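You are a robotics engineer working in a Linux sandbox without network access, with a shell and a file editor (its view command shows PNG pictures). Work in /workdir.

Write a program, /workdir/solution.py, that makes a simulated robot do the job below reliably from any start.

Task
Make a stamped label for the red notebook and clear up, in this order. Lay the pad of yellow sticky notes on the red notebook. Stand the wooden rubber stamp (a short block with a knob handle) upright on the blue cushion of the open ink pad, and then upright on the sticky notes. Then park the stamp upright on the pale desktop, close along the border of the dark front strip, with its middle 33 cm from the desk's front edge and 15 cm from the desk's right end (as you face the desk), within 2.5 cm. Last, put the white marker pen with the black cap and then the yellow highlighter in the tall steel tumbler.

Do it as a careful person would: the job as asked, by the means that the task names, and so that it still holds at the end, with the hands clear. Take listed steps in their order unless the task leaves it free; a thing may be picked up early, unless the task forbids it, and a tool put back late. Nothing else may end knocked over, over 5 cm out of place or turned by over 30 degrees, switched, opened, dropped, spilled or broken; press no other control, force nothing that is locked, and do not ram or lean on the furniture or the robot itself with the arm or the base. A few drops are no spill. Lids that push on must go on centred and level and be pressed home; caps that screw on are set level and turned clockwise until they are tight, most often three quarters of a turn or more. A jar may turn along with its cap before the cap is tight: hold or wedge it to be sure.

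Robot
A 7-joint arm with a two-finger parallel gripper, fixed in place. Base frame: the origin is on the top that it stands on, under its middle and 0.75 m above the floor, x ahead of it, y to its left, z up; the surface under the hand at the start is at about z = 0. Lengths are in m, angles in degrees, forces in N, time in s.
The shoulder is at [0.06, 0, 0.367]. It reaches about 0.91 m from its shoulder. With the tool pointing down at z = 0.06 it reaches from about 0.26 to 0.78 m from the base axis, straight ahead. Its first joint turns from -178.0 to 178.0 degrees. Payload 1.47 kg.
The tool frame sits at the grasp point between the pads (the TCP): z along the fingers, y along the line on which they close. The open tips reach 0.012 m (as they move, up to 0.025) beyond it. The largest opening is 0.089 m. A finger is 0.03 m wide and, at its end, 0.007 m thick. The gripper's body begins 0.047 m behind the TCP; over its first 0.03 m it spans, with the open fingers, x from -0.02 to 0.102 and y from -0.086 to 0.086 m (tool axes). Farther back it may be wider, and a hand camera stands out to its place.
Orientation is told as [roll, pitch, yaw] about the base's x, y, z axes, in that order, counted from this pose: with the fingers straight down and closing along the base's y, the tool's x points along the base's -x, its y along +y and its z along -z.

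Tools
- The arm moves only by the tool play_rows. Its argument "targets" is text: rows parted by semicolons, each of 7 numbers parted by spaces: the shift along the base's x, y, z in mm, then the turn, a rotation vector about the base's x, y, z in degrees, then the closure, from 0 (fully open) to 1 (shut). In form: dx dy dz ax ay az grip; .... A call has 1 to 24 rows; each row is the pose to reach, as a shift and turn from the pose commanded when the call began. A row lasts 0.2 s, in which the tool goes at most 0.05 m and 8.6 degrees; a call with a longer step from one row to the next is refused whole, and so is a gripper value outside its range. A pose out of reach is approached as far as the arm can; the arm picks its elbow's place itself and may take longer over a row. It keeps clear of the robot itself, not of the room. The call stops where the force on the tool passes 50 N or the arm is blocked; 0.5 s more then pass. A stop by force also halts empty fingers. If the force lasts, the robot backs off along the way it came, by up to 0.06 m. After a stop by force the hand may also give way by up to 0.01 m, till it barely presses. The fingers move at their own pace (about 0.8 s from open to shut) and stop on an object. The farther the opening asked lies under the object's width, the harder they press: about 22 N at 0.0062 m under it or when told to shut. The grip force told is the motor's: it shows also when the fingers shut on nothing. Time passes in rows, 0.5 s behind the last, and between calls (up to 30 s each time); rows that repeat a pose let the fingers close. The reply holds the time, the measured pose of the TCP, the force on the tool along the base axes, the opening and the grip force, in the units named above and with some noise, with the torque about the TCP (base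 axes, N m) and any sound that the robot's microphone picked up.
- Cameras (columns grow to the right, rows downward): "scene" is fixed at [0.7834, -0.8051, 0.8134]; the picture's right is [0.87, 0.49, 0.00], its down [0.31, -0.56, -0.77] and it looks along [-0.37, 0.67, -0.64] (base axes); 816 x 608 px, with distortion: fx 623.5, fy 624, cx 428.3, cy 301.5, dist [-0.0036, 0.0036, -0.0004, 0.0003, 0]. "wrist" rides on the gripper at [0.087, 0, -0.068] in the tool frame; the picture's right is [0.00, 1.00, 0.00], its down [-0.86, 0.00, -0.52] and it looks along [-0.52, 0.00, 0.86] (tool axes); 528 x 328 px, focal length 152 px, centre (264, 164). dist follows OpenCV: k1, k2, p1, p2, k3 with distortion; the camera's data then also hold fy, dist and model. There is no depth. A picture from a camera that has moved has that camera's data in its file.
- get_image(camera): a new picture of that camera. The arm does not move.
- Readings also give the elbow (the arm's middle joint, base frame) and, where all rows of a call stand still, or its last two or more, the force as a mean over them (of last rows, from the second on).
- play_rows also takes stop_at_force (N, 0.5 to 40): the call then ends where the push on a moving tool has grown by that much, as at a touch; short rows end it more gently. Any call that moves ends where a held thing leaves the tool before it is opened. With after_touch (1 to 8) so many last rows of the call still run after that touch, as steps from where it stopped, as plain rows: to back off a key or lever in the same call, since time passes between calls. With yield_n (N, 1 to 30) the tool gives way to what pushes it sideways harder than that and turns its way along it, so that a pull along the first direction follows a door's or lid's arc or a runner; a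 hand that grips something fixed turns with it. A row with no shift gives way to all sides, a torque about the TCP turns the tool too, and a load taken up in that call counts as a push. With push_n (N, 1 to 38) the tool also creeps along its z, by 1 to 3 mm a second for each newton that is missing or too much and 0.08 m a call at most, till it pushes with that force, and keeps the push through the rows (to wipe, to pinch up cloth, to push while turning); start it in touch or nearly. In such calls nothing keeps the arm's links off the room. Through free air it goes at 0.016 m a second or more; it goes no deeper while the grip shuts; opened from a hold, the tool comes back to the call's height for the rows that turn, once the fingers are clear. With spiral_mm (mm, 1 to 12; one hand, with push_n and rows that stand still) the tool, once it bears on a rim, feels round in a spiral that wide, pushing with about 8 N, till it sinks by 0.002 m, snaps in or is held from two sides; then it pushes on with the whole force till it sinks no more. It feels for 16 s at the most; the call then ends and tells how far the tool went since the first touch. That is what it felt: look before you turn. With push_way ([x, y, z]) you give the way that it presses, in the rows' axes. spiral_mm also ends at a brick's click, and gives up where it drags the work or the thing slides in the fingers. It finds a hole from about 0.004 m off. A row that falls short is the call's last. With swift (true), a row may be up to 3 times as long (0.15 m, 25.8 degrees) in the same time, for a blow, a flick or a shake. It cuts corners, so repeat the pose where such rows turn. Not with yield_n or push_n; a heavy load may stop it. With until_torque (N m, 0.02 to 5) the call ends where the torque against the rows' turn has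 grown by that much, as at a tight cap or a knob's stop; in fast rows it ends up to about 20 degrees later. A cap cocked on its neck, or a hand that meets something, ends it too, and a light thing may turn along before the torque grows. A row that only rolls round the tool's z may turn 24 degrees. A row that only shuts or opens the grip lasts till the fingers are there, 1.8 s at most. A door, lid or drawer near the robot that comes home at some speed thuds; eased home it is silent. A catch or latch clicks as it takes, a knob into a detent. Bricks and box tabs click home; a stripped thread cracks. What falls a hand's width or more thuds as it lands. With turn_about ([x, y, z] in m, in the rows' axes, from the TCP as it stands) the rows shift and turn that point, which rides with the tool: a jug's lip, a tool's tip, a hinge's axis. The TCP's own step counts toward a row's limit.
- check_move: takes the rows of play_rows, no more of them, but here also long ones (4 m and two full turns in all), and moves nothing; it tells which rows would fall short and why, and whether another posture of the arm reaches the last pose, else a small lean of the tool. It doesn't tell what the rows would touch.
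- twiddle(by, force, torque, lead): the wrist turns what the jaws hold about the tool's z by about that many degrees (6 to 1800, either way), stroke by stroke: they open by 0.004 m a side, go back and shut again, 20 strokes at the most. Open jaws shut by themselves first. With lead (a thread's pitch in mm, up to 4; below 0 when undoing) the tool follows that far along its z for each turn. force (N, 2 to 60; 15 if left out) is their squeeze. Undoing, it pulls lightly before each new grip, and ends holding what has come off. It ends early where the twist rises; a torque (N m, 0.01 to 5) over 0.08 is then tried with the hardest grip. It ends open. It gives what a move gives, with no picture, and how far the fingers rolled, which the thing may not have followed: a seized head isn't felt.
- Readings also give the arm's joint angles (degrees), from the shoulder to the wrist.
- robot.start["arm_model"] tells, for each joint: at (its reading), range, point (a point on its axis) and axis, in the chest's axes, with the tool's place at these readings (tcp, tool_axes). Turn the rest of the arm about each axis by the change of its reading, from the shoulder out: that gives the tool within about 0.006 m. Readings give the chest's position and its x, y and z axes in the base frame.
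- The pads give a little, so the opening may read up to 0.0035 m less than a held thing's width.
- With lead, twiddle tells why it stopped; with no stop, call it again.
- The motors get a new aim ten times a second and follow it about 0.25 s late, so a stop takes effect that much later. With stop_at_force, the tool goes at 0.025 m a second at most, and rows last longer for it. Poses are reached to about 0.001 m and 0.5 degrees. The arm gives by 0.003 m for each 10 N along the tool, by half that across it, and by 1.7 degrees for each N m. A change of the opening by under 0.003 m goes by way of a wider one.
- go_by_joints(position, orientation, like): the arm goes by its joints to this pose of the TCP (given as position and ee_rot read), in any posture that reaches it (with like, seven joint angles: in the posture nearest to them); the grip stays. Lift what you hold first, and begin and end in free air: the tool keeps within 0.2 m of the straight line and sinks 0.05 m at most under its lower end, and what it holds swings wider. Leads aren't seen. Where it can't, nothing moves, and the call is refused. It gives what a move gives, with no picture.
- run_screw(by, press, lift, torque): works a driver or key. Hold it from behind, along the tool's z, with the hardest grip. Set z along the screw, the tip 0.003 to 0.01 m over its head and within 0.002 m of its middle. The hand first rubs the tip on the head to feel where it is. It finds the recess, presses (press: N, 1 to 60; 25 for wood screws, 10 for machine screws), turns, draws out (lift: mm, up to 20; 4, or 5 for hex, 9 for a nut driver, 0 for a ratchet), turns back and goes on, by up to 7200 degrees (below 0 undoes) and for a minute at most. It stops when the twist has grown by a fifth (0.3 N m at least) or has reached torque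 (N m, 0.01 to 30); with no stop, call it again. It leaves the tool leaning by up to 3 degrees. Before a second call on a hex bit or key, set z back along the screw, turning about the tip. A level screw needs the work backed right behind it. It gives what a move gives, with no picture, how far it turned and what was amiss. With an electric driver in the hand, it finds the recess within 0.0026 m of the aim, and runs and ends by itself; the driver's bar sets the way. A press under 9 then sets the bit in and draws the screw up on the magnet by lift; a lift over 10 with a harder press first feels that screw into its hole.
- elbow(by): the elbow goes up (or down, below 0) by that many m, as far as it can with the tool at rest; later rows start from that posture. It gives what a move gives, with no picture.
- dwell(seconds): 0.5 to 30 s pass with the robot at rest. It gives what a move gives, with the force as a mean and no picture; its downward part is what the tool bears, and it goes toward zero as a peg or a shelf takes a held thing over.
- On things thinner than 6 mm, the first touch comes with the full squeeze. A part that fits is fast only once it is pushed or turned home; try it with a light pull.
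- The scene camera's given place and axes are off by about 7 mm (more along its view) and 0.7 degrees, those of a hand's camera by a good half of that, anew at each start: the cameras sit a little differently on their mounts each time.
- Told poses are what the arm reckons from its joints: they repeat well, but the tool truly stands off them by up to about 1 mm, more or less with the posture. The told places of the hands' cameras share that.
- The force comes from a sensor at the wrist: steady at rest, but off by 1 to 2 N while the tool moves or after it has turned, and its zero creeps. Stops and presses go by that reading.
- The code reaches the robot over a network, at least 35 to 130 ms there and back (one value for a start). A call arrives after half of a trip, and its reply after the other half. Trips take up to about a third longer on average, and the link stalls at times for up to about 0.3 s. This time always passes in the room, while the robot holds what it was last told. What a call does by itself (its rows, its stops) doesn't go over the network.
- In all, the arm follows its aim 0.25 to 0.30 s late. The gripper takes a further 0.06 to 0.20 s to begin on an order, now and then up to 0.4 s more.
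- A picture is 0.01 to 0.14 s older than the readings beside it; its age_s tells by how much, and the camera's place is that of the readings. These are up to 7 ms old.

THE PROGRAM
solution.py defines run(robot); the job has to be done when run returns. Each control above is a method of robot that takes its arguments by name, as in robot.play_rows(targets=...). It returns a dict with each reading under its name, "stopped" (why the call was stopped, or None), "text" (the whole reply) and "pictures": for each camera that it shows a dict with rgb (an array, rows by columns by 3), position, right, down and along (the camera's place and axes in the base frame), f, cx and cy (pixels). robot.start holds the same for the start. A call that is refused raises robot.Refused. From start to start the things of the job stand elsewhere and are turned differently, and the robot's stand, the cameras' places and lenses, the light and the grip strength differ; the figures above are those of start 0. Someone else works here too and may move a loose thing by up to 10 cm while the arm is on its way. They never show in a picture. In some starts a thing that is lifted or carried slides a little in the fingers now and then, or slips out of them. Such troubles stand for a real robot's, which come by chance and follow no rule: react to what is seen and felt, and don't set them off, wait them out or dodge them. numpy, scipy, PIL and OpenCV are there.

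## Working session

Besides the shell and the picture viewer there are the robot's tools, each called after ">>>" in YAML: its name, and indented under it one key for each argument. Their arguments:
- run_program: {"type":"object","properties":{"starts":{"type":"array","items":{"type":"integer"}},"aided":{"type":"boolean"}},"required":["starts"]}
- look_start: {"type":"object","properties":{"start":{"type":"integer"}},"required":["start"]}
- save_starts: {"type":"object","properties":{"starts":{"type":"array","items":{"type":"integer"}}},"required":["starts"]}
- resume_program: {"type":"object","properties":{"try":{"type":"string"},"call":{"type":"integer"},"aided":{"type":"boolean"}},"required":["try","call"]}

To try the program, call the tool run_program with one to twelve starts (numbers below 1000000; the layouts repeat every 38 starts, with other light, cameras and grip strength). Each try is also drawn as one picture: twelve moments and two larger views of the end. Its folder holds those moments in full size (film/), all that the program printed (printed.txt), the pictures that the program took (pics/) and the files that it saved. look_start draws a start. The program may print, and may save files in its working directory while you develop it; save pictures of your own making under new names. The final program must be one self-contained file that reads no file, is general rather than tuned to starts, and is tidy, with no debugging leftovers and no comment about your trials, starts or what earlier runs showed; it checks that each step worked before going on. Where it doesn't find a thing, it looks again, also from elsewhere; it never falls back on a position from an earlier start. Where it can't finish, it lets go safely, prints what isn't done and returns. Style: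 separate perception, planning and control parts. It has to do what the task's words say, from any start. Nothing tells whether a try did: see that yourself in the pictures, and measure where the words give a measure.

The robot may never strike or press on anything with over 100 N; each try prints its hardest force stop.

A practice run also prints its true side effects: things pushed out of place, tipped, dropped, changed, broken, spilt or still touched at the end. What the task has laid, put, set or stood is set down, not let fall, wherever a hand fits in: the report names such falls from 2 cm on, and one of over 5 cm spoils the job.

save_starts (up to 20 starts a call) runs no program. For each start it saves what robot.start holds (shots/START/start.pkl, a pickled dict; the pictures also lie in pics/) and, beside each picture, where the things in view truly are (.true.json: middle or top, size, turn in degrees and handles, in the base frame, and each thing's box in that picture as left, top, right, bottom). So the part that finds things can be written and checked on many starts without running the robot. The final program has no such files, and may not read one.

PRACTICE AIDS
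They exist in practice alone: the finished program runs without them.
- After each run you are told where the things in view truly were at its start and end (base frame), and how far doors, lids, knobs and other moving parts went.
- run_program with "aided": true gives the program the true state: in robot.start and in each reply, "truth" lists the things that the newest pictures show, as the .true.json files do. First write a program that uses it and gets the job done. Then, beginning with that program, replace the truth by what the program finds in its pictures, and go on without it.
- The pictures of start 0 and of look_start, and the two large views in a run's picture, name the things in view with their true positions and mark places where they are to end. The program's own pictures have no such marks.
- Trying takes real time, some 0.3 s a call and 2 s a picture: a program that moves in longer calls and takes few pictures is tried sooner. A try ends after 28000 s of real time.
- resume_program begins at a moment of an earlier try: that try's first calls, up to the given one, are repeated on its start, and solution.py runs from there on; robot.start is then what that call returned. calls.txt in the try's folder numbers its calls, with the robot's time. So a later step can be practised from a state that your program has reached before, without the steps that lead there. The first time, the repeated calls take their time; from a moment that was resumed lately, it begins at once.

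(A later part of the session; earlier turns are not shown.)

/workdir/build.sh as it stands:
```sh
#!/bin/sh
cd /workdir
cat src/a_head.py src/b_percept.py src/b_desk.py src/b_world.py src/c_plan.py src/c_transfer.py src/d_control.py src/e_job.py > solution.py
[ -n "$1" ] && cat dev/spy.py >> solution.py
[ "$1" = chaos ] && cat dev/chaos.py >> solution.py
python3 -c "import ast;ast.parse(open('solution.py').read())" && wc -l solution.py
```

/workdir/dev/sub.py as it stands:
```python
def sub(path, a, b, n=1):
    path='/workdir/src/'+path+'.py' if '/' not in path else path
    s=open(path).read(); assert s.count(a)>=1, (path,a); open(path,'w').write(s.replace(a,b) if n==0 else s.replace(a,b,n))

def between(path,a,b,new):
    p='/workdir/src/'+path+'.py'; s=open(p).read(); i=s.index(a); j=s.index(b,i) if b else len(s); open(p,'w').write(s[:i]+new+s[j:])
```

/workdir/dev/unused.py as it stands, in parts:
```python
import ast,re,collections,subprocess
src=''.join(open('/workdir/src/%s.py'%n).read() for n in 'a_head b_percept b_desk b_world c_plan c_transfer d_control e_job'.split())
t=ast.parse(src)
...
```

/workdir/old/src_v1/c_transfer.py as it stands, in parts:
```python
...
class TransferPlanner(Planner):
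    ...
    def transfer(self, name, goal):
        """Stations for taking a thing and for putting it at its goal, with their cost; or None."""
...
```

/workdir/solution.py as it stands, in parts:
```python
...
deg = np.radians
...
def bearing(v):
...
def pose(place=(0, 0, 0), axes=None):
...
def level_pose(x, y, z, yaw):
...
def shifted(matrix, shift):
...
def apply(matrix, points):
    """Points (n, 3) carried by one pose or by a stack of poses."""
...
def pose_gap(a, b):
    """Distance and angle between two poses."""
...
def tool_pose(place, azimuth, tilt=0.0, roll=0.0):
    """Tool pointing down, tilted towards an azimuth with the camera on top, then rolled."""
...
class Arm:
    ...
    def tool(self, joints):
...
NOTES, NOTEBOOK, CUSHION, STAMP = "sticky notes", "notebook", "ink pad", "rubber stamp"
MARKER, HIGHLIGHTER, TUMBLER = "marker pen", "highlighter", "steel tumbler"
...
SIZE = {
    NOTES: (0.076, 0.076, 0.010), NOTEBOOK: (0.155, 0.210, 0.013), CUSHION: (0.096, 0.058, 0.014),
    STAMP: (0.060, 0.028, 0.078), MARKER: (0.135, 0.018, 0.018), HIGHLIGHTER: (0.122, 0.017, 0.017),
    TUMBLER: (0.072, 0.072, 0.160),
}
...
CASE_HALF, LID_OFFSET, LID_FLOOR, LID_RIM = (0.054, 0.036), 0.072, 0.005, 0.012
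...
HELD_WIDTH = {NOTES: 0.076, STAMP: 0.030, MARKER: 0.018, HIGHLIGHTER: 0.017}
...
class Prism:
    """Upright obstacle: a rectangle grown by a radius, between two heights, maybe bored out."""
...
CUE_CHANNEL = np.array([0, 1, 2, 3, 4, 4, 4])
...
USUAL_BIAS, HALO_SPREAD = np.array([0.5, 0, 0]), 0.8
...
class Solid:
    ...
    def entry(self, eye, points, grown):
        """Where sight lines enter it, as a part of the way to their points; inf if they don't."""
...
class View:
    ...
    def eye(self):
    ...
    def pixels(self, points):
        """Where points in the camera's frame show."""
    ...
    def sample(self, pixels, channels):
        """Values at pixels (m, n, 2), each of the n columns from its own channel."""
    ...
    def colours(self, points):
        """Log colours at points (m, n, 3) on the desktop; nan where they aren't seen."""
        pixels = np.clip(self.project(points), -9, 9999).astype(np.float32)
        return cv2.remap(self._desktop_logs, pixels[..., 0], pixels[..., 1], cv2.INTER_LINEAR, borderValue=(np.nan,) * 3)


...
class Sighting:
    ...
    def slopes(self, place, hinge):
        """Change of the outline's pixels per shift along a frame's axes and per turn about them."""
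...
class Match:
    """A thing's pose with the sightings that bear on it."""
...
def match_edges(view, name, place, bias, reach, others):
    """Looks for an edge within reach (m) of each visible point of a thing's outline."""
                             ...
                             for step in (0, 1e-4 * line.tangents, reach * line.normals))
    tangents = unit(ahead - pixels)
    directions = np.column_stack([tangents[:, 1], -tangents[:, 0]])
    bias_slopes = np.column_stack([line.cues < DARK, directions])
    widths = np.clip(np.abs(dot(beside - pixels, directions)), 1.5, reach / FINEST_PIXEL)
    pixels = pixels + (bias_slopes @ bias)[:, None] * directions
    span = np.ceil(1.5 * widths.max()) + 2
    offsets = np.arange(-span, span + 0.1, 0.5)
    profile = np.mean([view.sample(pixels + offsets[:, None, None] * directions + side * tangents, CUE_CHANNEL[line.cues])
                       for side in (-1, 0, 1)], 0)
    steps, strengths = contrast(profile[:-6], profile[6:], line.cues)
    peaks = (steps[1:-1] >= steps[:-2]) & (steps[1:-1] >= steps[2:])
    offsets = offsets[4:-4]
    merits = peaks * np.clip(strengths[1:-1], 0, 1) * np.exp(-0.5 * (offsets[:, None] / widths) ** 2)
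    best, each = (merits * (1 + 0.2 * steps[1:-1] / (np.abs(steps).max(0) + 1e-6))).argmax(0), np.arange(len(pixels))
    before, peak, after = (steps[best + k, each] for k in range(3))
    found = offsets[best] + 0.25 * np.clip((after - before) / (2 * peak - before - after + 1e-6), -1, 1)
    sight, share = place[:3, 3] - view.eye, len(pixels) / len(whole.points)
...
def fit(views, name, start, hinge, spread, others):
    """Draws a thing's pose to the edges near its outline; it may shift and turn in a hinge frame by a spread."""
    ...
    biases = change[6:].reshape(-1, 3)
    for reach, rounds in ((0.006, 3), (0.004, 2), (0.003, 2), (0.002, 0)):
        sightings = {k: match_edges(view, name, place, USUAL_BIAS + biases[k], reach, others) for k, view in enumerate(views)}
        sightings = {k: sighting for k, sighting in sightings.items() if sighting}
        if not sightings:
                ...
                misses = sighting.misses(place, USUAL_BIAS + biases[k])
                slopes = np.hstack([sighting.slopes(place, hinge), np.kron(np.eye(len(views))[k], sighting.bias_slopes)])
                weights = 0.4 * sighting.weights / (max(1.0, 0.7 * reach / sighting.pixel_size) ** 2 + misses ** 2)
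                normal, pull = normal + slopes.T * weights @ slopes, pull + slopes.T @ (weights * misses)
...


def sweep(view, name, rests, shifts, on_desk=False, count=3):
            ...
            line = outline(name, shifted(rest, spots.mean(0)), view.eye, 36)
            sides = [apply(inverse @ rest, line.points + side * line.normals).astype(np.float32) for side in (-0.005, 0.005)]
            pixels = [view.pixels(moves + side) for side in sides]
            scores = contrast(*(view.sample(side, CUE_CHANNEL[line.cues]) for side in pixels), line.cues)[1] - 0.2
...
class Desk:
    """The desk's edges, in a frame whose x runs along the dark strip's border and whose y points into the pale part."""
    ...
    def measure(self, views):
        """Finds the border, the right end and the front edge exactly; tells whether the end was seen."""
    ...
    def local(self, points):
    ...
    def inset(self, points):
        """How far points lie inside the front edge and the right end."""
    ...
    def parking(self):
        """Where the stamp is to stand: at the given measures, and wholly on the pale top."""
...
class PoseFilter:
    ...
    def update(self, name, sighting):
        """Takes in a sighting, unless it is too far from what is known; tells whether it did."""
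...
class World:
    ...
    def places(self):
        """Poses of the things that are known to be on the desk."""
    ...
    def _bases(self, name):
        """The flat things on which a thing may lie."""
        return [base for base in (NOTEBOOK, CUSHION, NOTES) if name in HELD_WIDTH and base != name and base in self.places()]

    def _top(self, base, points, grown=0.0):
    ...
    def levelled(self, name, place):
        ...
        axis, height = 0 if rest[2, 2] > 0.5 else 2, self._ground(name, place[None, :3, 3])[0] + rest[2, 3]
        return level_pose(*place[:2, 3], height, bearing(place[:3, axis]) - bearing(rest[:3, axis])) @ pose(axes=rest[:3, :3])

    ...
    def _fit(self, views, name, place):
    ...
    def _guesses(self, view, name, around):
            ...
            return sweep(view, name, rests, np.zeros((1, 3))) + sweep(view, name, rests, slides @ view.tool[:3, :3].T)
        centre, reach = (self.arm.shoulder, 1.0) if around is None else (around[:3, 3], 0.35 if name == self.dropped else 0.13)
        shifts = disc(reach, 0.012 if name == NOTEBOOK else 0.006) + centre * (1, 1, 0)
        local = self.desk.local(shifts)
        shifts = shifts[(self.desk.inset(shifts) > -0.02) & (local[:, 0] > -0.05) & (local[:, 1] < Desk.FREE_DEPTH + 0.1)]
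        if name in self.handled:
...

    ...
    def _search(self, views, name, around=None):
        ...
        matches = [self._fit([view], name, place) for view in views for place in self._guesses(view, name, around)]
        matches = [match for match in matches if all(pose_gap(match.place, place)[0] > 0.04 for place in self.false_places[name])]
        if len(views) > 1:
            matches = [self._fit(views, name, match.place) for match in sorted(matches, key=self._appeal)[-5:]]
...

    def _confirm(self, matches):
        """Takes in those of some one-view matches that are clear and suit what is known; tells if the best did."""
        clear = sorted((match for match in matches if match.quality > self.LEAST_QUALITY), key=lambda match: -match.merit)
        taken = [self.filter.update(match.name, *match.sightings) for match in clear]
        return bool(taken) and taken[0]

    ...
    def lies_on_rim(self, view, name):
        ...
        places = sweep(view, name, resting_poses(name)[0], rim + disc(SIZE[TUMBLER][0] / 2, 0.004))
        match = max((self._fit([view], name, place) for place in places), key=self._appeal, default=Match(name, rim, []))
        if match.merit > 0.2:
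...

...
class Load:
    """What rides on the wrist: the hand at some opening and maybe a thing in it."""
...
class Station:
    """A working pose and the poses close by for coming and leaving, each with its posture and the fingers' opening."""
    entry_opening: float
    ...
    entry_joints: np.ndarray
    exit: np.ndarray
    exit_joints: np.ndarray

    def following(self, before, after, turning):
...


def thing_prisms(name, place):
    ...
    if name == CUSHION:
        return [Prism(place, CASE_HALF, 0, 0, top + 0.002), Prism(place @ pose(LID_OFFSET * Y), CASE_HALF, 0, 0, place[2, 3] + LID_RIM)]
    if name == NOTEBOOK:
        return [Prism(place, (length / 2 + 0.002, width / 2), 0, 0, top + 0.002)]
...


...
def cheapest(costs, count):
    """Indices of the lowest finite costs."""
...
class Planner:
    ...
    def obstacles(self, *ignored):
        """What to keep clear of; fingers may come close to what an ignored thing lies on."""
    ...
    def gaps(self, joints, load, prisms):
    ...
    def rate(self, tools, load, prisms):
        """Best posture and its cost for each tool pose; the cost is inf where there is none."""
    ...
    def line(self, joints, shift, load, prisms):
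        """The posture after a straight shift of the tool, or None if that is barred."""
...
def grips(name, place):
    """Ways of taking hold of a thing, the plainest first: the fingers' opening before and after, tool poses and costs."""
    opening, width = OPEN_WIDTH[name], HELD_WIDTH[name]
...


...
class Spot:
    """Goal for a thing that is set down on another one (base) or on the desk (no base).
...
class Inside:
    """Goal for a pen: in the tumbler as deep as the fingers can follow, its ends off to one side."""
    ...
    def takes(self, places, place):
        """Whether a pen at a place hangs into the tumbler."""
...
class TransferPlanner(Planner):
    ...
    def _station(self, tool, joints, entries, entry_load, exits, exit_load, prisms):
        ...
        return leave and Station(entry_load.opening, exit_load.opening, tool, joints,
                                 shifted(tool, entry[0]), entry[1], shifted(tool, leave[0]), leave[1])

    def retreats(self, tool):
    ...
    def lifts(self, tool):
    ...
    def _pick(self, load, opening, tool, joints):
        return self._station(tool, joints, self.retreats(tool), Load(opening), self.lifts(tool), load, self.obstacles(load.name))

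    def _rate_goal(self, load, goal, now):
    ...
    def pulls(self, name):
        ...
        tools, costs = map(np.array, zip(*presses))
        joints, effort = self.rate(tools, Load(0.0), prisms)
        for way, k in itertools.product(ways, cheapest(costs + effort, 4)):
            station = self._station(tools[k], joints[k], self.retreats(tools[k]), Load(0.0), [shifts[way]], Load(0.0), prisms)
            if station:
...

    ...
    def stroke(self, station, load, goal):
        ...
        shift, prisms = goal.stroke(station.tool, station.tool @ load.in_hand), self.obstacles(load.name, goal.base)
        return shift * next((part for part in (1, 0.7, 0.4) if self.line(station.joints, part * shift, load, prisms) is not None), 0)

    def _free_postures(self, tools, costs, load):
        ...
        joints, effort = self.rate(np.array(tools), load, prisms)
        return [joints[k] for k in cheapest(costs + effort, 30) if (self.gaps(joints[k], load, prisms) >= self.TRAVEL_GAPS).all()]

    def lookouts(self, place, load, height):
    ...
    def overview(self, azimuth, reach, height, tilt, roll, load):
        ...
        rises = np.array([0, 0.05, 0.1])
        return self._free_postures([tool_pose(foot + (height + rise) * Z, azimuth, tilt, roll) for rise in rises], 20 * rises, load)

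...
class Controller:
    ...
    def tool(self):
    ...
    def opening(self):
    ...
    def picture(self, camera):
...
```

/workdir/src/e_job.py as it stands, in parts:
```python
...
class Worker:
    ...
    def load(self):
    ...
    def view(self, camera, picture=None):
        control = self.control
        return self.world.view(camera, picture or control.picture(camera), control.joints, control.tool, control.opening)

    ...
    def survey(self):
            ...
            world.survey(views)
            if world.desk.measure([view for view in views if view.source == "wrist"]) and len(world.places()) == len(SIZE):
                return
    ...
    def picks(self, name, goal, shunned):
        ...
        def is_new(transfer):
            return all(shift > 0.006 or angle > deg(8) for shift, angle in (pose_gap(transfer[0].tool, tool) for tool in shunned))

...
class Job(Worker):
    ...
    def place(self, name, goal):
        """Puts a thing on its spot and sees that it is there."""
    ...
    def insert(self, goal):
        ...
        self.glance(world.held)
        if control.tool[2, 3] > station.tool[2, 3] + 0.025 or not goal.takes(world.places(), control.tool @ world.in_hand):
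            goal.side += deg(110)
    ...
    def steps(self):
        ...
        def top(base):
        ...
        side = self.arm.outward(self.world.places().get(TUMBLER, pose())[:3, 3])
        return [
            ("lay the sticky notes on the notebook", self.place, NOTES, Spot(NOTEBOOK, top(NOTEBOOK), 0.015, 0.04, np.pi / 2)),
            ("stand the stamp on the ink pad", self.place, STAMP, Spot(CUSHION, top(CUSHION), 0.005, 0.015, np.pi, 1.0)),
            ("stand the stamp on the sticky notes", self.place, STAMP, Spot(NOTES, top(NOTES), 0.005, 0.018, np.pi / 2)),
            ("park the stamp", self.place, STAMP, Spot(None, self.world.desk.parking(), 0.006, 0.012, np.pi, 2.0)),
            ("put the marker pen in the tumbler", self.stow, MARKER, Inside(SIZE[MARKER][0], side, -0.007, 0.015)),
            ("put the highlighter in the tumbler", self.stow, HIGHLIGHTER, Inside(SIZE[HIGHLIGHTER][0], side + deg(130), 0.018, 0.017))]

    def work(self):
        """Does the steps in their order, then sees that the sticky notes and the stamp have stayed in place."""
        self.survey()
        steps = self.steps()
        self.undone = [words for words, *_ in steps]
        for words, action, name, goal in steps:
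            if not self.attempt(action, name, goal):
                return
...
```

```bash
cd /workdir && cp solution.py /tmp/before_dev.py && ./build.sh && cp solution.py /tmp/before.py && cd dev && python3 - <<'E'
from sub import sub
P,W,C,T,J='b_percept','b_world','c_plan','c_transfer','e_job'
sub(P,'''        return cv2.remap(self._desktop_logs, pixels[..., 0], pixels[..., 1], cv2.INTER_LINEAR, borderValue=(np.nan,) * 3)''',
'''        return cv2.remap(self._desktop_logs, pixels[..., 0], pixels[..., 1], cv2.INTER_LINEAR,
                         borderValue=(np.nan,) * 3)''')
sub(P,'''    profile = np.mean([view.sample(pixels + offsets[:, None, None] * directions + side * tangents, CUE_CHANNEL[line.cues])
                       for side in (-1, 0, 1)], 0)''',
'''    crossings = pixels + offsets[:, None, None] * directions
    profile = np.mean([view.sample(crossings + side * tangents, CUE_CHANNEL[line.cues]) for side in (-1, 0, 1)], 0)''')
sub(P,'''        sightings = {k: match_edges(view, name, place, USUAL_BIAS + biases[k], reach, others) for k, view in enumerate(views)}''',
'''        sightings = {k: match_edges(view, name, place, USUAL_BIAS + biases[k], reach, others)
                     for k, view in enumerate(views)}''')
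sub(P,'''                slopes = np.hstack([sighting.slopes(place, hinge), np.kron(np.eye(len(views))[k], sighting.bias_slopes)])''',
'''                slopes = np.hstack([sighting.slopes(place, hinge),
                                    np.kron(np.eye(len(views))[k], sighting.bias_slopes)])''')
sub(P,'''            sides = [apply(inverse @ rest, line.points + side * line.normals).astype(np.float32) for side in (-0.005, 0.005)]''',
'''            sides = [apply(inverse @ rest, line.points + side * line.normals).astype(np.float32)
                     for side in (-0.005, 0.005)]''')
sub(W,'''        return [base for base in (NOTEBOOK, CUSHION, NOTES) if name in HELD_WIDTH and base != name and base in self.places()]''',
'''        return [base for base in (NOTEBOOK, CUSHION, NOTES)
                if name in HELD_WIDTH and base != name and base in self.places()]''')
sub(W,'''        return level_pose(*place[:2, 3], height, bearing(place[:3, axis]) - bearing(rest[:3, axis])) @ pose(axes=rest[:3, :3])''',
'''        yaw = bearing(place[:3, axis]) - bearing(rest[:3, axis])
        return level_pose(*place[:2, 3], height, yaw) @ pose(axes=rest[:3, :3])''')
sub(W,'''        centre, reach = (self.arm.shoulder, 1.0) if around is None else (around[:3, 3], 0.35 if name == self.dropped else 0.13)
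''','''        centre, reach = self.arm.shoulder, 1.0
        if around is not None:
            centre, reach = around[:3, 3], 0.35 if name == self.dropped else 0.13
''')
sub(W,'''        local = self.desk.local(shifts)
        shifts = shifts[(self.desk.inset(shifts) > -0.02) & (local[:, 0] > -0.05) & (local[:, 1] < Desk.FREE_DEPTH + 0.1)]''',
'''        along, depth, _ = self.desk.local(shifts).T
        shifts = shifts[(self.desk.inset(shifts) > -0.02) & (along > -0.05) & (depth < Desk.FREE_DEPTH + 0.1)]''')
sub(W,'''        matches = [match for match in matches if all(pose_gap(match.place, place)[0] > 0.04 for place in self.false_places[name])]''',
'''        matches = [match for match in matches
                   if all(pose_gap(match.place, place)[0] > 0.04 for place in self.false_places[name])]''')
sub(W,'''        clear = sorted((match for match in matches if match.quality > self.LEAST_QUALITY), key=lambda match: -match.merit)
        taken = [self.filter.update(match.name, *match.sightings) for match in clear]''',
'''        taken = [self.filter.update(match.name, *match.sightings)
                 for match in sorted(matches, key=lambda match: -match.merit) if match.quality > self.LEAST_QUALITY]''')
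sub(W,'''        match = max((self._fit([view], name, place) for place in places), key=self._appeal, default=Match(name, rim, []))''',
'''        matches = [self._fit([view], name, place) for place in places]
        match = max(matches, key=self._appeal, default=Match(name, rim, []))''')
sub(C,'''        return [Prism(place, CASE_HALF, 0, 0, top + 0.002), Prism(place @ pose(LID_OFFSET * Y), CASE_HALF, 0, 0, place[2, 3] + LID_RIM)]''',
'''        return [Prism(place, CASE_HALF, 0, 0, top + 0.002),
                Prism(place @ pose(LID_OFFSET * Y), CASE_HALF, 0, 0, place[2, 3] + LID_RIM)]''')
sub(C,'''    exit: np.ndarray
    exit_joints: np.ndarray
''','''    exit: np.ndarray
''')
sub(C,'''    """A working pose and the poses close by for coming and leaving, each with its posture and the fingers' opening."""''',
'''    """A working pose, the poses close by for coming and leaving, and the fingers' opening before and after."""''')
sub(T,'''shifted(tool, entry[0]), entry[1], shifted(tool, leave[0]), leave[1])''','''shifted(tool, entry[0]), entry[1], shifted(tool, leave[0]))''')
sub(T,'''    """Ways of taking hold of a thing, the plainest first: the fingers' opening before and after, tool poses and costs."""''',
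'''    """Ways of taking a thing, the plainest first: the fingers' opening before and after, tool poses and costs."""''')
sub(T,'''        return self._station(tool, joints, self.retreats(tool), Load(opening), self.lifts(tool), load, self.obstacles(load.name))''',
'''        return self._station(tool, joints, self.retreats(tool), Load(opening), self.lifts(tool), load,
                             self.obstacles(load.name))''')
sub(T,'''        joints, effort = self.rate(tools, Load(0.0), prisms)
        for way, k in itertools.product(ways, cheapest(costs + effort, 4)):
            station = self._station(tools[k], joints[k], self.retreats(tools[k]), Load(0.0), [shifts[way]], Load(0.0), prisms)''',
'''        shut = Load(0.0)
        joints, effort = self.rate(tools, shut, prisms)
        for way, k in itertools.product(ways, cheapest(costs + effort, 4)):
            station = self._station(tools[k], joints[k], self.retreats(tools[k]), shut, [shifts[way]], shut, prisms)''')
sub(T,'''        return shift * next((part for part in (1, 0.7, 0.4) if self.line(station.joints, part * shift, load, prisms) is not None), 0)''',
'''        free = (part for part in (1, 0.7, 0.4) if self.line(station.joints, part * shift, load, prisms) is not None)
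        return shift * next(free, 0)''')
sub(T,'''        return [joints[k] for k in cheapest(costs + effort, 30) if (self.gaps(joints[k], load, prisms) >= self.TRAVEL_GAPS).all()]''',
'''        return [joints[k] for k in cheapest(costs + effort, 30)
                if (self.gaps(joints[k], load, prisms) >= self.TRAVEL_GAPS).all()]''')
sub(T,'''        return self._free_postures([tool_pose(foot + (height + rise) * Z, azimuth, tilt, roll) for rise in rises], 20 * rises, load)''',
'''        tools = [tool_pose(foot + (height + rise) * Z, azimuth, tilt, roll) for rise in rises]
        return self._free_postures(tools, 20 * rises, load)''')
sub(J,'''        control = self.control
        return self.world.view(camera, picture or control.picture(camera), control.joints, control.tool, control.opening)''',
'''        control, picture = self.control, picture or self.control.picture(camera)
        return self.world.view(camera, picture, control.joints, control.tool, control.opening)''')
sub(J,'''            if world.desk.measure([view for view in views if view.source == "wrist"]) and len(world.places()) == len(SIZE):''',
'''            is_measured = world.desk.measure([view for view in views if view.source == "wrist"])
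            if is_measured and len(world.places()) == len(SIZE):''')
sub(J,'''            return all(shift > 0.006 or angle > deg(8) for shift, angle in (pose_gap(transfer[0].tool, tool) for tool in shunned))''',
'''            gaps = [pose_gap(transfer[0].tool, tool) for tool in shunned]
            return all(shift > 0.006 or angle > deg(8) for shift, angle in gaps)''')
sub(J,'''        if control.tool[2, 3] > station.tool[2, 3] + 0.025 or not goal.takes(world.places(), control.tool @ world.in_hand):''',
'''        is_stuck = control.tool[2, 3] > station.tool[2, 3] + 0.025
        if is_stuck or not goal.takes(world.places(), control.tool @ world.in_hand):''')
s=open('../src/e_job.py').read()
a=s.index('        return [\n            ("lay the'); b=s.index('    def work(self):')
s=s[:a]+'''        return [
            ("lay the sticky notes on the notebook", self.place, NOTES,
             Spot(NOTEBOOK, top(NOTEBOOK), slack=0.015, tolerance=0.04, period=np.pi / 2)),
            ("stand the stamp on the ink pad", self.place, STAMP,
             Spot(CUSHION, top(CUSHION), slack=0.005, tolerance=0.015, alignment=1.0)),
            ("stand the stamp on the sticky notes", self.place, STAMP,
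             Spot(NOTES, top(NOTES), slack=0.005, tolerance=0.018, period=np.pi / 2)),
            ("park the stamp", self.place, STAMP,
             Spot(None, self.world.desk.parking(), slack=0.006, tolerance=0.012, alignment=2.0)),
            ("put the marker pen in the tumbler", self.stow, MARKER,
             Inside(SIZE[MARKER][0], side, lower_offset=-0.007, upper_offset=0.015)),
            ("put the highlighter in the tumbler", self.stow, HIGHLIGHTER,
             Inside(SIZE[HIGHLIGHTER][0], side + deg(130), lower_offset=0.018, upper_offset=0.017))]

'''+s[b:]
open('../src/e_job.py','w').write(s)
E
cd .. && ./build.sh && python3 dev/unused.py; grep -n "exit_joints" -r src dev/*.py; diff /tmp/before.py solution.py | grep -c '^[<>]'; sed -n 1,30p dev/rg.py
```

```text
2297 solution.py
2321 solution.py
def run
local approaches {'place'}
local approaches {'place'}
dev/p1.py:15:            r1=P.route(q,a.entry_joints,Load(a.entry_opening),P.obstacles()); r2=r1 and P.route(a.exit_joints,b.entry_joints,Load(HELD_WIDTH[name],name,ih),P.obstacles(name))
dev/p1.py:22:        q=b.exit_joints; p[name]=b.tool@ih; x=''
dev/u6.py:9:    print(c,bool(P.route(deg(S['joint angles']),a.entry_joints,load,P.obstacles())),bool(P.route(a.exit_joints,b.entry_joints,held,pr)),(a.exit-a.tool)[:3,3],P.gaps(a.entry_joints,load,P.obstacles()),P.gaps(a.exit_joints,held,pr))
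dev/v3.py:15:        r1=P.route(q,a.entry_joints,Load(a.entry_opening),P.obstacles()); r2=r1 and P.route(a.exit_joints,b.entry_joints,Load(HELD_WIDTH[name],name,ih),P.obstacles(name))
dev/v4.py:10:        r1=P.route(q,a.entry_joints,Load(a.entry_opening),P.obstacles()); r2=P.route(a.exit_joints,b.entry_joints,L,P.obstacles(name))
dev/v4.py:11:        print(k,desc(a),a.entry_opening,'%.1f'%c,a.tool[:3,3],'entry',(a.entry-a.tool)[:3,3],P.gaps(a.entry_joints,Load(a.entry_opening),P.obstacles()),'exit',(a.exit-a.tool)[:3,3],P.gaps(a.exit_joints,L,P.obstacles(name)),np.degrees(a.joints).round(),r1 and len(r1),r2 and len(r2),'%.1f'%(time.time()-t))
dev/v5.py:8:    print(s,np.degrees(a.exit_joints).round(),np.degrees(b.entry_joints).round(),P.gaps(a.exit_joints,L,O)); q=a.exit_joints
dev/v5.py:9:    for d in P._escape(a.exit_joints,L,O):
98
"""Regression over the looks of logged runs: rg.py TAG [held] [prefixes]; compare: rg.py cmp A B"""
import sys
from st import *
from multiprocessing import Pool
def one(a):
    run,held=a; out={}
    try: ns=looks(run)
    except Exception: return out
    for n in ns:
        try: W,vs,sought,T=state(run,n)
        except Exception as e: continue
        if not vs or (held and not W.held): continue
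        seen=W.observe(vs,sought)
        for name in {*sought,W.held}-{None}:
            if name not in T or name not in W.filter.poses: continue
            p=W.filter.place(name,vs[0].tool); c=apply(p,np.array([[0,0,0 if name in PENS else SIZE[name][2]*(1 if name==CUSHION else .5)]]))[0]
            e=1000*np.linalg.norm(c-(T[name].get('centre') or T[name]['top']))
            if e<400: out[run,n,name]=(e,name in seen,name==W.held)
    return out
if __name__=='__main__':
    if sys.argv[1]=='cmp':
        A,B=(pickle.load(open('/tmp/rg_%s.pkl'%t,'rb')) for t in sys.argv[2:4]); K=sorted(set(A)&set(B))
        for name in SIZE:
            for h in (False,True):
                k=[x for x in K if x[2]==name and A[x][2]==h]
                if k: print('%-13s held=%d n=%d'%(name,h,len(k)),' | '.join('med %.1f p90 %.1f >6: %d unseen %d'%(np.median([R[x][0] for x in k]),np.percentile([R[x][0] for x in k],90),sum(R[x][0]>6 for x in k),sum(not R[x][1] for x in k)) for R in (A,B)))
        for x in K:
            if abs(A[x][0]-B[x][0])>4 or A[x][1]!=B[x][1] or (B[x][2] and B[x][0]>7 and B[x][1]): print(x[0],x[1],x[2][:6],'H' if A[x][2] else '','%.0f%s -> %.0f%s'%(A[x][0],'' if A[x][1] else 'u',B[x][0],'' if B[x][1] else 'u'))
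    else:
        held='held' in sys.argv; pre=[a for a in sys.argv[2:] if a!='held'] or ['015','016','017','018','024']
```

>>> run_program:
  starts: [138,139,140,141,142,143,144,145,146,147,148,149]

```text
start 138: the program ran to its end; ended at 278 s after 176 calls; force stops 0; side effects: none; picture: runs/029_start138/film.png
truly, at the start (base frame, m): sticky notes middle [0.872, -0.21, 0.005], turned -56.0 degrees; notebook middle [0.487, -0.297, 0.007], turned -164.0 degrees; rubber stamp middle [0.719, -0.16, 0.039], turned 0.0 degrees; ink pad top [0.7, 0.053, 0.014], turned 7.0 degrees; desk right wing top [0.1, 0.02, 0.0], turned 0.0 degrees; marker pen middle [0.352, -0.018, 0.009], turned 161.0 degrees; steel tumbler middle [0.287, 0.093, 0.08], turned 162.0 degrees; highlighter middle [0.126, -0.282, 0.009], turned 6.0 degrees; right charger spring contact middle [0.418, 0.306, 0.02], slid to -0.0 (shut 0.0, open 0.004); rechargeable cell middle [0.467, 0.199, 0.007], turned -6.0 degrees; rechargeable cell middle [0.488, 0.184, 0.007], turned 5.0 degrees; rechargeable cell middle [0.523, 0.21, 0.007], turned -9.0 degrees
truly, at the end (base frame, m): sticky notes middle [0.485, -0.298, 0.018], turned 5.0 degrees; notebook middle [0.487, -0.297, 0.007], turned -164.0 degrees; rubber stamp middle [0.802, -0.058, 0.039], turned -180.0 degrees; ink pad top [0.7, 0.053, 0.014], turned 7.0 degrees; desk right wing top [0.1, 0.02, 0.0], turned 0.0 degrees; steel tumbler middle [0.287, 0.093, 0.08], turned 162.0 degrees
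truly, parts that move: right charger spring contact slides from 0 (shut) to 4 (open) mm: -0 at the start, -0 to -0 on the way, -0 at the end; disc write button slides from 0 (shut) to 2 (open) mm: -0 at the start, -0 to -0 on the way, -0 at the end; black disc case lid turns from 0 (shut) to 170 (open) degrees: -0 at the start, -0 to -0 on the way, -0 at the end; white disc case lid turns from 0 (shut) to 170 (open) degrees: -0 at the start, -0 to -0 on the way, -0 at the end; disc writer lid turns from 0 (shut) to 100 (open) degrees: -0 at the start, -0 to -0 on the way, -0 at the end; left charger spring contact slides from 0 (shut) to 4 (open) mm: -0 at the start, -0 to -0 on the way, -0 at the end
Trouble: the rubber stamp slipped out of the fingers.

start 139: the program ran to its end; ended at 253 s after 174 calls; force stops 0; side effects: none; picture: runs/029_start139/film.png
truly, at the start (base frame, m): sticky notes middle [0.668, -0.287, 0.005], turned 66.0 degrees; notebook middle [0.463, -0.218, 0.007], turned 163.0 degrees; rubber stamp middle [0.664, -0.12, 0.039], turned 0.0 degrees; ink pad top [0.591, 0.06, 0.014], turned -74.0 degrees; marker pen middle [0.367, -0.039, 0.009], turned -3.0 degrees; steel tumbler middle [0.35, 0.074, 0.08], turned -105.0 degrees; highlighter middle [0.263, 0.063, 0.009], turned 75.0 degrees; left charger spring contact middle [0.382, 0.306, 0.02], slid to -0.0 (shut 0.0, open 0.004); right charger spring contact middle [0.418, 0.306, 0.02], slid to -0.0 (shut 0.0, open 0.004); battery charger middle [0.4, 0.289, 0.012], turned 0.0 degrees; disc write button middle [0.244, 0.2, 0.032], slid to -0.0 (shut 0.0, open 0.002); disc writer lid middle [0.19, 0.293, 0.048], turned to -0.0 degrees (shut 0.0, open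 100.0); rechargeable cell middle [0.467, 0.199, 0.007], turned -6.0 degrees; rechargeable cell middle [0.507, 0.3, 0.007], turned 24.0 degrees; rechargeable cell middle [0.488, 0.184, 0.007], turned 5.0 degrees; rechargeable cell middle [0.523, 0.21, 0.007], turned -9.0 degrees
truly, at the end (base frame, m): sticky notes middle [0.459, -0.218, 0.018], turned 72.0 degrees; notebook middle [0.463, -0.218, 0.007], turned 163.0 degrees; rubber stamp middle [0.8, -0.058, 0.039], turned -179.0 degrees; ink pad top [0.591, 0.06, 0.014], turned -74.0 degrees; desk right wing top [0.1, 0.02, 0.0], turned 0.0 degrees; marker pen middle [0.358, 0.075, 0.072], turned -147.0 degrees; steel tumbler middle [0.35, 0.074, 0.08], turned -105.0 degrees; highlighter middle [0.333, 0.085, 0.065], turned 116.0 degrees
truly, parts that move: left charger spring contact slides from 0 (shut) to 4 (open) mm: -0 at the start, -0 to -0 on the way, -0 at the end; right charger spring contact slides from 0 (shut) to 4 (open) mm: -0 at the start, -0 to -0 on the way, -0 at the end; disc write button slides from 0 (shut) to 2 (open) mm: -0 at the start, -0 to -0 on the way, -0 at the end; disc writer lid turns from 0 (shut) to 100 (open) degrees: -0 at the start, -0 to -0 on the way, -0 at the end; black disc case lid turns from 0 (shut) to 170 (open) degrees: -0 at the start, -0 to -0 on the way, -0 at the end; white disc case lid turns from 0 (shut) to 170 (open) degrees: -0 at the start, -0 to -0 on the way, -0 at the end

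start 140: the program ran to its end; ended at 246 s after 149 calls; force stops 0; side effects: none; picture: runs/029_start140/film.png
truly, at the start (base frame, m): sticky notes middle [0.798, -0.339, 0.005], turned 167.0 degrees; notebook middle [0.485, -0.121, 0.007], turned 94.0 degrees; rubber stamp middle [0.825, -0.076, 0.039], turned 0.0 degrees; ink pad top [0.632, 0.04, 0.014], turned 29.0 degrees; marker pen middle [0.216, -0.081, 0.009], turned 25.0 degrees; steel tumbler middle [0.308, 0.066, 0.08], turned -117.0 degrees; highlighter middle [0.286, -0.26, 0.009], turned 8.0 degrees
truly, at the end (base frame, m): sticky notes middle [0.484, -0.12, 0.018], turned -96.0 degrees; notebook middle [0.485, -0.121, 0.007], turned 94.0 degrees; rubber stamp middle [0.799, -0.059, 0.039], turned 180.0 degrees; ink pad top [0.633, 0.04, 0.014], turned 29.0 degrees; desk right wing top [0.1, 0.02, 0.0], turned 0.0 degrees; steel tumbler middle [0.308, 0.066, 0.08], turned -117.0 degrees
truly, parts that move: disc write button slides from 0 (shut) to 2 (open) mm: -0 at the start, -0 to -0 on the way, -0 at the end; black disc case lid turns from 0 (shut) to 170 (open) degrees: -0 at the start, -0 to -0 on the way, -0 at the end; left charger spring contact slides from 0 (shut) to 4 (open) mm: -0 at the start, -0 to -0 on the way, -0 at the end; right charger spring contact slides from 0 (shut) to 4 (open) mm: -0 at the start, -0 to -0 on the way, -0 at the end; white disc case lid turns from 0 (shut) to 170 (open) degrees: -0 at the start, -0 to -0 on the way, -0 at the end; disc writer lid turns from 0 (shut) to 100 (open) degrees: -0 at the start, -0 to -0 on the way, -0 at the end

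start 141: the program ran to its end; ended at 533 s after 332 calls; force stops 0; side effects: stamp tipped; picture: runs/029_start141/film.png
truly, at the start (base frame, m): sticky notes middle [0.783, -0.298, 0.005], turned -32.0 degrees; notebook middle [0.533, -0.301, 0.007], turned 134.0 degrees; rubber stamp middle [0.629, 0.007, 0.039], turned 0.0 degrees; ink pad top [0.825, 0.042, 0.014], turned 81.0 degrees; marker pen middle [0.182, 0.042, 0.009], turned 139.0 degrees; steel tumbler middle [0.394, 0.039, 0.08], turned -80.0 degrees; highlighter middle [0.491, -0.077, 0.009], turned 150.0 degrees
truly, at the end (base frame, m): sticky notes middle [0.532, -0.299, 0.018], turned -136.0 degrees; notebook middle [0.533, -0.301, 0.007], turned 133.0 degrees; rubber stamp middle [0.484, 0.052, 0.023], turned -15.0 degrees; ink pad top [0.825, 0.042, 0.014], turned 82.0 degrees; desk right wing top [0.1, 0.02, 0.0], turned 0.0 degrees; marker pen middle [0.182, 0.042, 0.009], turned 139.0 degrees; steel tumbler middle [0.394, 0.039, 0.08], turned -80.0 degrees; highlighter middle [0.491, -0.077, 0.009], turned 150.0 degrees
truly, parts that move: right charger spring contact slides from 0 (shut) to 4 (open) mm: -0 at the start, -0 to -0 on the way, -0 at the end; disc write button slides from 0 (shut) to 2 (open) mm: -0 at the start, -0 to -0 on the way, -0 at the end; black disc case lid turns from 0 (shut) to 170 (open) degrees: -0 at the start, -0 to -0 on the way, -0 at the end; left charger spring contact slides from 0 (shut) to 4 (open) mm: -0 at the start, -0 to -0 on the way, -0 at the end; white disc case lid turns from 0 (shut) to 170 (open) degrees: -0 at the start, -0 to -0 on the way, -0 at the end
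Trouble: the rubber stamp didn't touch down at the expected height.
Trouble: can't see the rubber stamp in the fingers.
Trouble: the rubber stamp slipped out of the fingers.
Trouble: can't get hold of the rubber stamp.
Trouble: the rubber stamp slipped out of the fingers.
Trouble: can't find a way to put down the rubber stamp.
Trouble: can't find a way to put down the rubber stamp.
Trouble: can't find a way to put down the rubber stamp.
Trouble: can't find a way to put down the rubber stamp.
Trouble: can't find a way to put down the rubber stamp.
Trouble: can't find a way to put down the rubber stamp.
Trouble: can't find a way to put down the rubber stamp.
Not done: stand the stamp on the sticky notes.
Not done: park the stamp.
Not done: put the marker pen in the tumbler.
Not done: put the highlighter in the tumbler.

start 142: the program ran to its end; ended at 249 s after 149 calls; force stops 0; side effects: none; picture: runs/029_start142/film.png
truly, at the start (base frame, m): sticky notes middle [0.767, 0.44, 0.005], turned 4.0 degrees; notebook middle [0.511, 0.138, 0.007], turned -122.0 degrees; rubber stamp middle [0.743, 0.324, 0.039], turned 45.0 degrees; ink pad top [0.442, 0.491, 0.014], turned 113.0 degrees; marker pen middle [0.261, 0.354, 0.009], turned -141.0 degrees; steel tumbler middle [0.315, 0.223, 0.08], turned 171.0 degrees; highlighter middle [0.346, -0.074, 0.009], turned 132.0 degrees
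truly, at the end (base frame, m): sticky notes middle [0.509, 0.137, 0.018], turned -102.0 degrees; notebook middle [0.511, 0.138, 0.007], turned -122.0 degrees; rubber stamp middle [0.61, 0.526, 0.039], turned -133.0 degrees; ink pad top [0.442, 0.491, 0.014], turned 113.0 degrees; desk right wing top [0.057, 0.085, 0.0], turned 45.0 degrees; marker pen middle [0.315, 0.225, 0.072], turned -110.0 degrees; steel tumbler middle [0.315, 0.223, 0.08], turned 171.0 degrees; highlighter middle [0.292, 0.226, 0.065], turned 144.0 degrees
truly, parts that move: disc write button slides from 0 (shut) to 2 (open) mm: -0 at the start, -0 to -0 on the way, -0 at the end; right charger spring contact slides from 0 (shut) to 4 (open) mm: -0 at the start, -0 to -0 on the way, -0 at the end; left charger spring contact slides from 0 (shut) to 4 (open) mm: -0 at the start, -0 to -0 on the way, -0 at the end; white disc case lid turns from 0 (shut) to 170 (open) degrees: -0 at the start, -0 to -0 on the way, -0 at the end; black disc case lid turns from 0 (shut) to 170 (open) degrees: -0 at the start, -0 to -0 on the way, -0 at the end

start 143: the program ran to its end; ended at 259 s after 157 calls; force stops 0; side effects: none; picture: runs/029_start143/film.png
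truly, at the start (base frame, m): sticky notes middle [0.741, -0.318, 0.005], turned 91.0 degrees; notebook middle [0.47, -0.091, 0.007], turned -94.0 degrees; rubber stamp middle [0.891, -0.158, 0.039], turned 0.0 degrees; ink pad top [0.657, 0.082, 0.014], turned -174.0 degrees; marker pen middle [0.244, -0.087, 0.009], turned 98.0 degrees; steel tumbler middle [0.365, 0.104, 0.08], turned 150.0 degrees; highlighter middle [0.349, -0.373, 0.009], turned -18.0 degrees
truly, at the end (base frame, m): sticky notes middle [0.47, -0.096, 0.018], turned -173.0 degrees; notebook middle [0.47, -0.091, 0.007], turned -94.0 degrees; rubber stamp middle [0.8, -0.058, 0.039], turned 0.0 degrees; ink pad top [0.658, 0.082, 0.014], turned -174.0 degrees; desk right wing top [0.1, 0.02, 0.0], turned 0.0 degrees; marker pen middle [0.362, 0.112, 0.072], turned 60.0 degrees; steel tumbler middle [0.365, 0.104, 0.08], turned 150.0 degrees; highlighter middle [0.362, 0.082, 0.065], turned 117.0 degrees
truly, parts that move: disc write button slides from 0 (shut) to 2 (open) mm: -0 at the start, -0 to -0 on the way, -0 at the end; black disc case lid turns from 0 (shut) to 170 (open) degrees: -0 at the start, -0 to -0 on the way, -0 at the end; right charger spring contact slides from 0 (shut) to 4 (open) mm: -0 at the start, -0 to -0 on the way, -0 at the end; white disc case lid turns from 0 (shut) to 170 (open) degrees: -0 at the start, -0 to -0 on the way, -0 at the end; disc writer lid turns from 0 (shut) to 100 (open) degrees: -0 at the start, -0 to -0 on the way, -0 at the end; left charger spring contact slides from 0 (shut) to 4 (open) mm: -0 at the start, -0 to -0 on the way, -0 at the end

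start 144: the program ran to its end; ended at 381 s after 233 calls; force stops 0; side effects: ink pad was pushed out of place; picture: runs/029_start144/film.png
truly, at the start (base frame, m): sticky notes middle [0.775, -0.236, 0.005], turned 23.0 degrees; notebook middle [0.512, -0.157, 0.007], turned 24.0 degrees; rubber stamp middle [0.673, -0.07, 0.039], turned 0.0 degrees; ink pad top [0.697, 0.111, 0.014], turned 170.0 degrees; marker pen middle [0.316, 0.086, 0.009], turned -128.0 degrees; steel tumbler middle [0.496, 0.05, 0.08], turned -173.0 degrees; highlighter middle [0.327, -0.329, 0.009], turned 137.0 degrees
truly, at the end (base frame, m): sticky notes middle [0.514, -0.157, 0.018], turned 104.0 degrees; notebook middle [0.512, -0.157, 0.007], turned 24.0 degrees; rubber stamp middle [0.749, -0.056, 0.039], turned 180.0 degrees; ink pad top [0.68, 0.064, 0.014], turned 147.0 degrees; steel tumbler middle [0.496, 0.05, 0.08], turned -173.0 degrees; highlighter middle [0.483, 0.065, 0.065], turned 79.0 degrees
truly, parts that move: black disc case lid turns from 0 (shut) to 170 (open) degrees: -0 at the start, -0 to -0 on the way, -0 at the end; right charger spring contact slides from 0 (shut) to 4 (open) mm: -0 at the start, -0 to -0 on the way, -0 at the end; white disc case lid turns from 0 (shut) to 170 (open) degrees: -0 at the start, -0 to -0 on the way, -0 at the end; disc write button slides from 0 (shut) to 2 (open) mm: -0 at the start, -0 to -0 on the way, -0 at the end; disc writer lid turns from 0 (shut) to 100 (open) degrees: -0 at the start, -0 to -0 on the way, -0 at the end; left charger spring contact slides from 0 (shut) to 4 (open) mm: -0 at the start, -0 to -0 on the way, -0 at the end
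Trouble: can't see the rubber stamp in the fingers.
Trouble: can't find a way to put down the rubber stamp.

start 145: the program ran to its end; ended at 244 s after 152 calls; force stops 0; side effects: none; picture: runs/029_start145/film.png
truly, at the start (base frame, m): sticky notes middle [0.575, -0.214, 0.005], turned 170.0 degrees; notebook middle [0.408, -0.306, 0.007], turned 179.0 degrees; rubber stamp middle [0.799, 0.06, 0.039], turned 0.0 degrees; ink pad top [0.682, 0.054, 0.014], turned 169.0 degrees; desk right wing top [0.15, 0.02, 0.0], turned 0.0 degrees; marker pen middle [0.395, -0.071, 0.009], turned -91.0 degrees; steel tumbler middle [0.504, 0.018, 0.08], turned -27.0 degrees; highlighter middle [0.253, -0.281, 0.009], turned -126.0 degrees
truly, at the end (base frame, m): sticky notes middle [0.407, -0.306, 0.018], turned 179.0 degrees; notebook middle [0.408, -0.306, 0.007], turned 179.0 degrees; rubber stamp middle [0.851, -0.059, 0.039], turned 180.0 degrees; ink pad top [0.682, 0.054, 0.014], turned 169.0 degrees; desk right wing top [0.15, 0.02, 0.0], turned 0.0 degrees; marker pen middle [0.516, 0.017, 0.071], turned 2.0 degrees; steel tumbler middle [0.504, 0.018, 0.08], turned -27.0 degrees
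truly, parts that move: disc write button slides from 0 (shut) to 2 (open) mm: -0 at the start, -0 to -0 on the way, -0 at the end; right charger spring contact slides from 0 (shut) to 4 (open) mm: -0 at the start, -0 to -0 on the way, -0 at the end; left charger spring contact slides from 0 (shut) to 4 (open) mm: -0 at the start, -0 to -0 on the way, -0 at the end; black disc case lid turns from 0 (shut) to 170 (open) degrees: -0 at the start, -0 to -0 on the way, -0 at the end; white disc case lid turns from 0 (shut) to 170 (open) degrees: -0 at the start, -0 to -0 on the way, -0 at the end

start 146: the program ran to its end; ended at 290 s after 202 calls; force stops 0; side effects: none; picture: runs/029_start146/film.png
truly, at the start (base frame, m): sticky notes middle [0.779, -0.204, 0.005], turned 105.0 degrees; notebook middle [0.474, -0.189, 0.007], turned -2.0 degrees; rubber stamp middle [0.648, -0.281, 0.039], turned 0.0 degrees; ink pad top [0.643, 0.109, 0.014], turned 134.0 degrees; marker pen middle [0.219, 0.036, 0.009], turned -30.0 degrees; steel tumbler middle [0.453, 0.093, 0.08], turned 152.0 degrees; highlighter middle [0.336, -0.35, 0.009], turned 100.0 degrees
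truly, at the end (base frame, m): sticky notes middle [0.475, -0.186, 0.018], turned 178.0 degrees; notebook middle [0.474, -0.189, 0.007], turned -2.0 degrees; rubber stamp middle [0.748, -0.057, 0.039], turned 0.0 degrees; ink pad top [0.643, 0.109, 0.014], turned 134.0 degrees; marker pen middle [0.454, 0.092, 0.072], turned 27.0 degrees; steel tumbler middle [0.453, 0.093, 0.08], turned 152.0 degrees; highlighter middle [0.439, 0.103, 0.065], turned 116.0 degrees
truly, parts that move: black disc case lid turns from 0 (shut) to 170 (open) degrees: -0 at the start, -0 to -0 on the way, -0 at the end; right charger spring contact slides from 0 (shut) to 4 (open) mm: -0 at the start, -0 to -0 on the way, -0 at the end; white disc case lid turns from 0 (shut) to 170 (open) degrees: -0 at the start, -0 to -0 on the way, -0 at the end; left charger spring contact slides from 0 (shut) to 4 (open) mm: -0 at the start, -0 to -0 on the way, -0 at the end; disc write button slides from 0 (shut) to 2 (open) mm: -0 at the start, -0 to -0 on the way, -0 at the end; disc writer lid turns from 0 (shut) to 100 (open) degrees: -0 at the start, -0 to -0 on the way, -0 at the end
Trouble: the marker pen slipped out of the fingers.

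start 147: the program ran to its end; ended at 267 s after 181 calls; force stops 0; side effects: none; picture: runs/029_start147/film.png
truly, at the start (base frame, m): sticky notes middle [0.839, -0.277, 0.005], turned 23.0 degrees; notebook middle [0.506, -0.277, 0.007], turned -153.0 degrees; rubber stamp middle [0.635, -0.118, 0.039], turned 0.0 degrees; ink pad top [0.756, 0.055, 0.014], turned -57.0 degrees; desk right wing top [0.1, 0.02, 0.0], turned 0.0 degrees; marker pen middle [0.327, -0.044, 0.009], turned -58.0 degrees; steel tumbler middle [0.515, -0.057, 0.08], turned -10.0 degrees; highlighter middle [0.26, 0.099, 0.009], turned 79.0 degrees; disc write button middle [0.244, 0.2, 0.032], slid to -0.0 (shut 0.0, open 0.002); rechargeable cell middle [0.467, 0.199, 0.007], turned -6.0 degrees
truly, at the end (base frame, m): sticky notes middle [0.505, -0.277, 0.018], turned -63.0 degrees; notebook middle [0.506, -0.277, 0.007], turned -153.0 degrees; rubber stamp middle [0.801, -0.059, 0.039], turned 0.0 degrees; ink pad top [0.755, 0.056, 0.014], turned -57.0 degrees; desk right wing top [0.1, 0.02, 0.0], turned 0.0 degrees; marker pen middle [0.526, -0.05, 0.072], turned 42.0 degrees; steel tumbler middle [0.515, -0.057, 0.08], turned -10.0 degrees; highlighter middle [0.508, -0.05, 0.064], turned 71.0 degrees
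truly, parts that move: disc write button slides from 0 (shut) to 2 (open) mm: -0 at the start, -0 to -0 on the way, -0 at the end; right charger spring contact slides from 0 (shut) to 4 (open) mm: -0 at the start, -0 to -0 on the way, -0 at the end; black disc case lid turns from 0 (shut) to 170 (open) degrees: -0 at the start, -0 to -0 on the way, -0 at the end; white disc case lid turns from 0 (shut) to 170 (open) degrees: -0 at the start, -0 to -0 on the way, -0 at the end; disc writer lid turns from 0 (shut) to 100 (open) degrees: -0 at the start, -0 to -0 on the way, -0 at the end; left charger spring contact slides from 0 (shut) to 4 (open) mm: -0 at the start, -0 to -0 on the way, -0 at the end

start 148: the program ran to its end; ended at 240 s after 167 calls; force stops 0; side effects: none; picture: runs/029_start148/film.png
truly, at the start (base frame, m): sticky notes middle [0.492, -0.69, 0.005], turned 62.0 degrees; notebook middle [0.19, -0.565, 0.007], turned -108.0 degrees; rubber stamp middle [0.481, -0.524, 0.039], turned -45.0 degrees; ink pad top [0.592, -0.486, 0.014], turned 26.0 degrees; marker pen middle [0.357, -0.237, 0.009], turned 165.0 degrees; steel tumbler middle [0.323, -0.391, 0.08], turned -123.0 degrees; highlighter middle [0.22, -0.146, 0.009], turned 63.0 degrees
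truly, at the end (base frame, m): sticky notes middle [0.19, -0.568, 0.018], turned -108.0 degrees; notebook middle [0.19, -0.565, 0.007], turned -108.0 degrees; rubber stamp middle [0.56, -0.644, 0.039], turned 135.0 degrees; ink pad top [0.592, -0.486, 0.014], turned 26.0 degrees; desk right wing top [0.12, -0.092, 0.0], turned -45.0 degrees; marker pen middle [0.321, -0.393, 0.072], turned -109.0 degrees; steel tumbler middle [0.323, -0.391, 0.08], turned -123.0 degrees; highlighter middle [0.329, -0.373, 0.065], turned 8.0 degrees
truly, parts that move: disc write button slides from 0 (shut) to 2 (open) mm: -0 at the start, -0 to -0 on the way, -0 at the end; right charger spring contact slides from 0 (shut) to 4 (open) mm: -0 at the start, -0 to -0 on the way, -0 at the end; left charger spring contact slides from 0 (shut) to 4 (open) mm: -0 at the start, -0 to -0 on the way, -0 at the end; disc writer lid turns from 0 (shut) to 100 (open) degrees: -0 at the start, -0 to -0 on the way, -0 at the end; black disc case lid turns from 0 (shut) to 170 (open) degrees: -0 at the start, -0 to -0 on the way, -0 at the end; white disc case lid turns from 0 (shut) to 170 (open) degrees: -0 at the start, -0 to -0 on the way, -0 at the end

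start 149: the program ran to its end; ended at 245 s after 155 calls; force stops 0; side effects: none; picture: runs/029_start149/film.png
truly, at the start (base frame, m): sticky notes middle [0.758, -0.342, 0.005], turned -65.0 degrees; notebook middle [0.478, -0.155, 0.007], turned -13.0 degrees; rubber stamp middle [0.499, -0.001, 0.039], turned 0.0 degrees; ink pad top [0.712, 0.038, 0.014], turned -36.0 degrees; desk right wing top [0.1, 0.02, 0.0], turned 0.0 degrees; marker pen middle [0.22, 0.015, 0.009], turned -118.0 degrees; steel tumbler middle [0.366, 0.116, 0.08], turned 88.0 degrees; highlighter middle [0.245, -0.188, 0.009], turned -107.0 degrees
truly, at the end (base frame, m): sticky notes middle [0.482, -0.157, 0.018], turned -113.0 degrees; notebook middle [0.478, -0.155, 0.007], turned -13.0 degrees; rubber stamp middle [0.801, -0.06, 0.039], turned 179.0 degrees; ink pad top [0.712, 0.038, 0.014], turned -36.0 degrees; desk right wing top [0.1, 0.02, 0.0], turned 0.0 degrees; marker pen middle [0.374, 0.117, 0.072], turned -53.0 degrees; steel tumbler middle [0.366, 0.116, 0.08], turned 88.0 degrees; highlighter middle [0.348, 0.126, 0.065], turned 141.0 degrees
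truly, parts that move: right charger spring contact slides from 0 (shut) to 4 (open) mm: -0 at the start, -0 to -0 on the way, -0 at the end; disc write button slides from 0 (shut) to 2 (open) mm: -0 at the start, -0 to -0 on the way, -0 at the end; black disc case lid turns from 0 (shut) to 170 (open) degrees: -0 at the start, -0 to -0 on the way, -0 at the end; disc writer lid turns from 0 (shut) to 100 (open) degrees: -0 at the start, -0 to -0 on the way, -0 at the end; white disc case lid turns from 0 (shut) to 170 (open) degrees: -0 at the start, -0 to -0 on the way, -0 at the end; left charger spring contact slides from 0 (shut) to 4 (open) mm: -0 at the start, -0 to -0 on the way, -0 at the end
```

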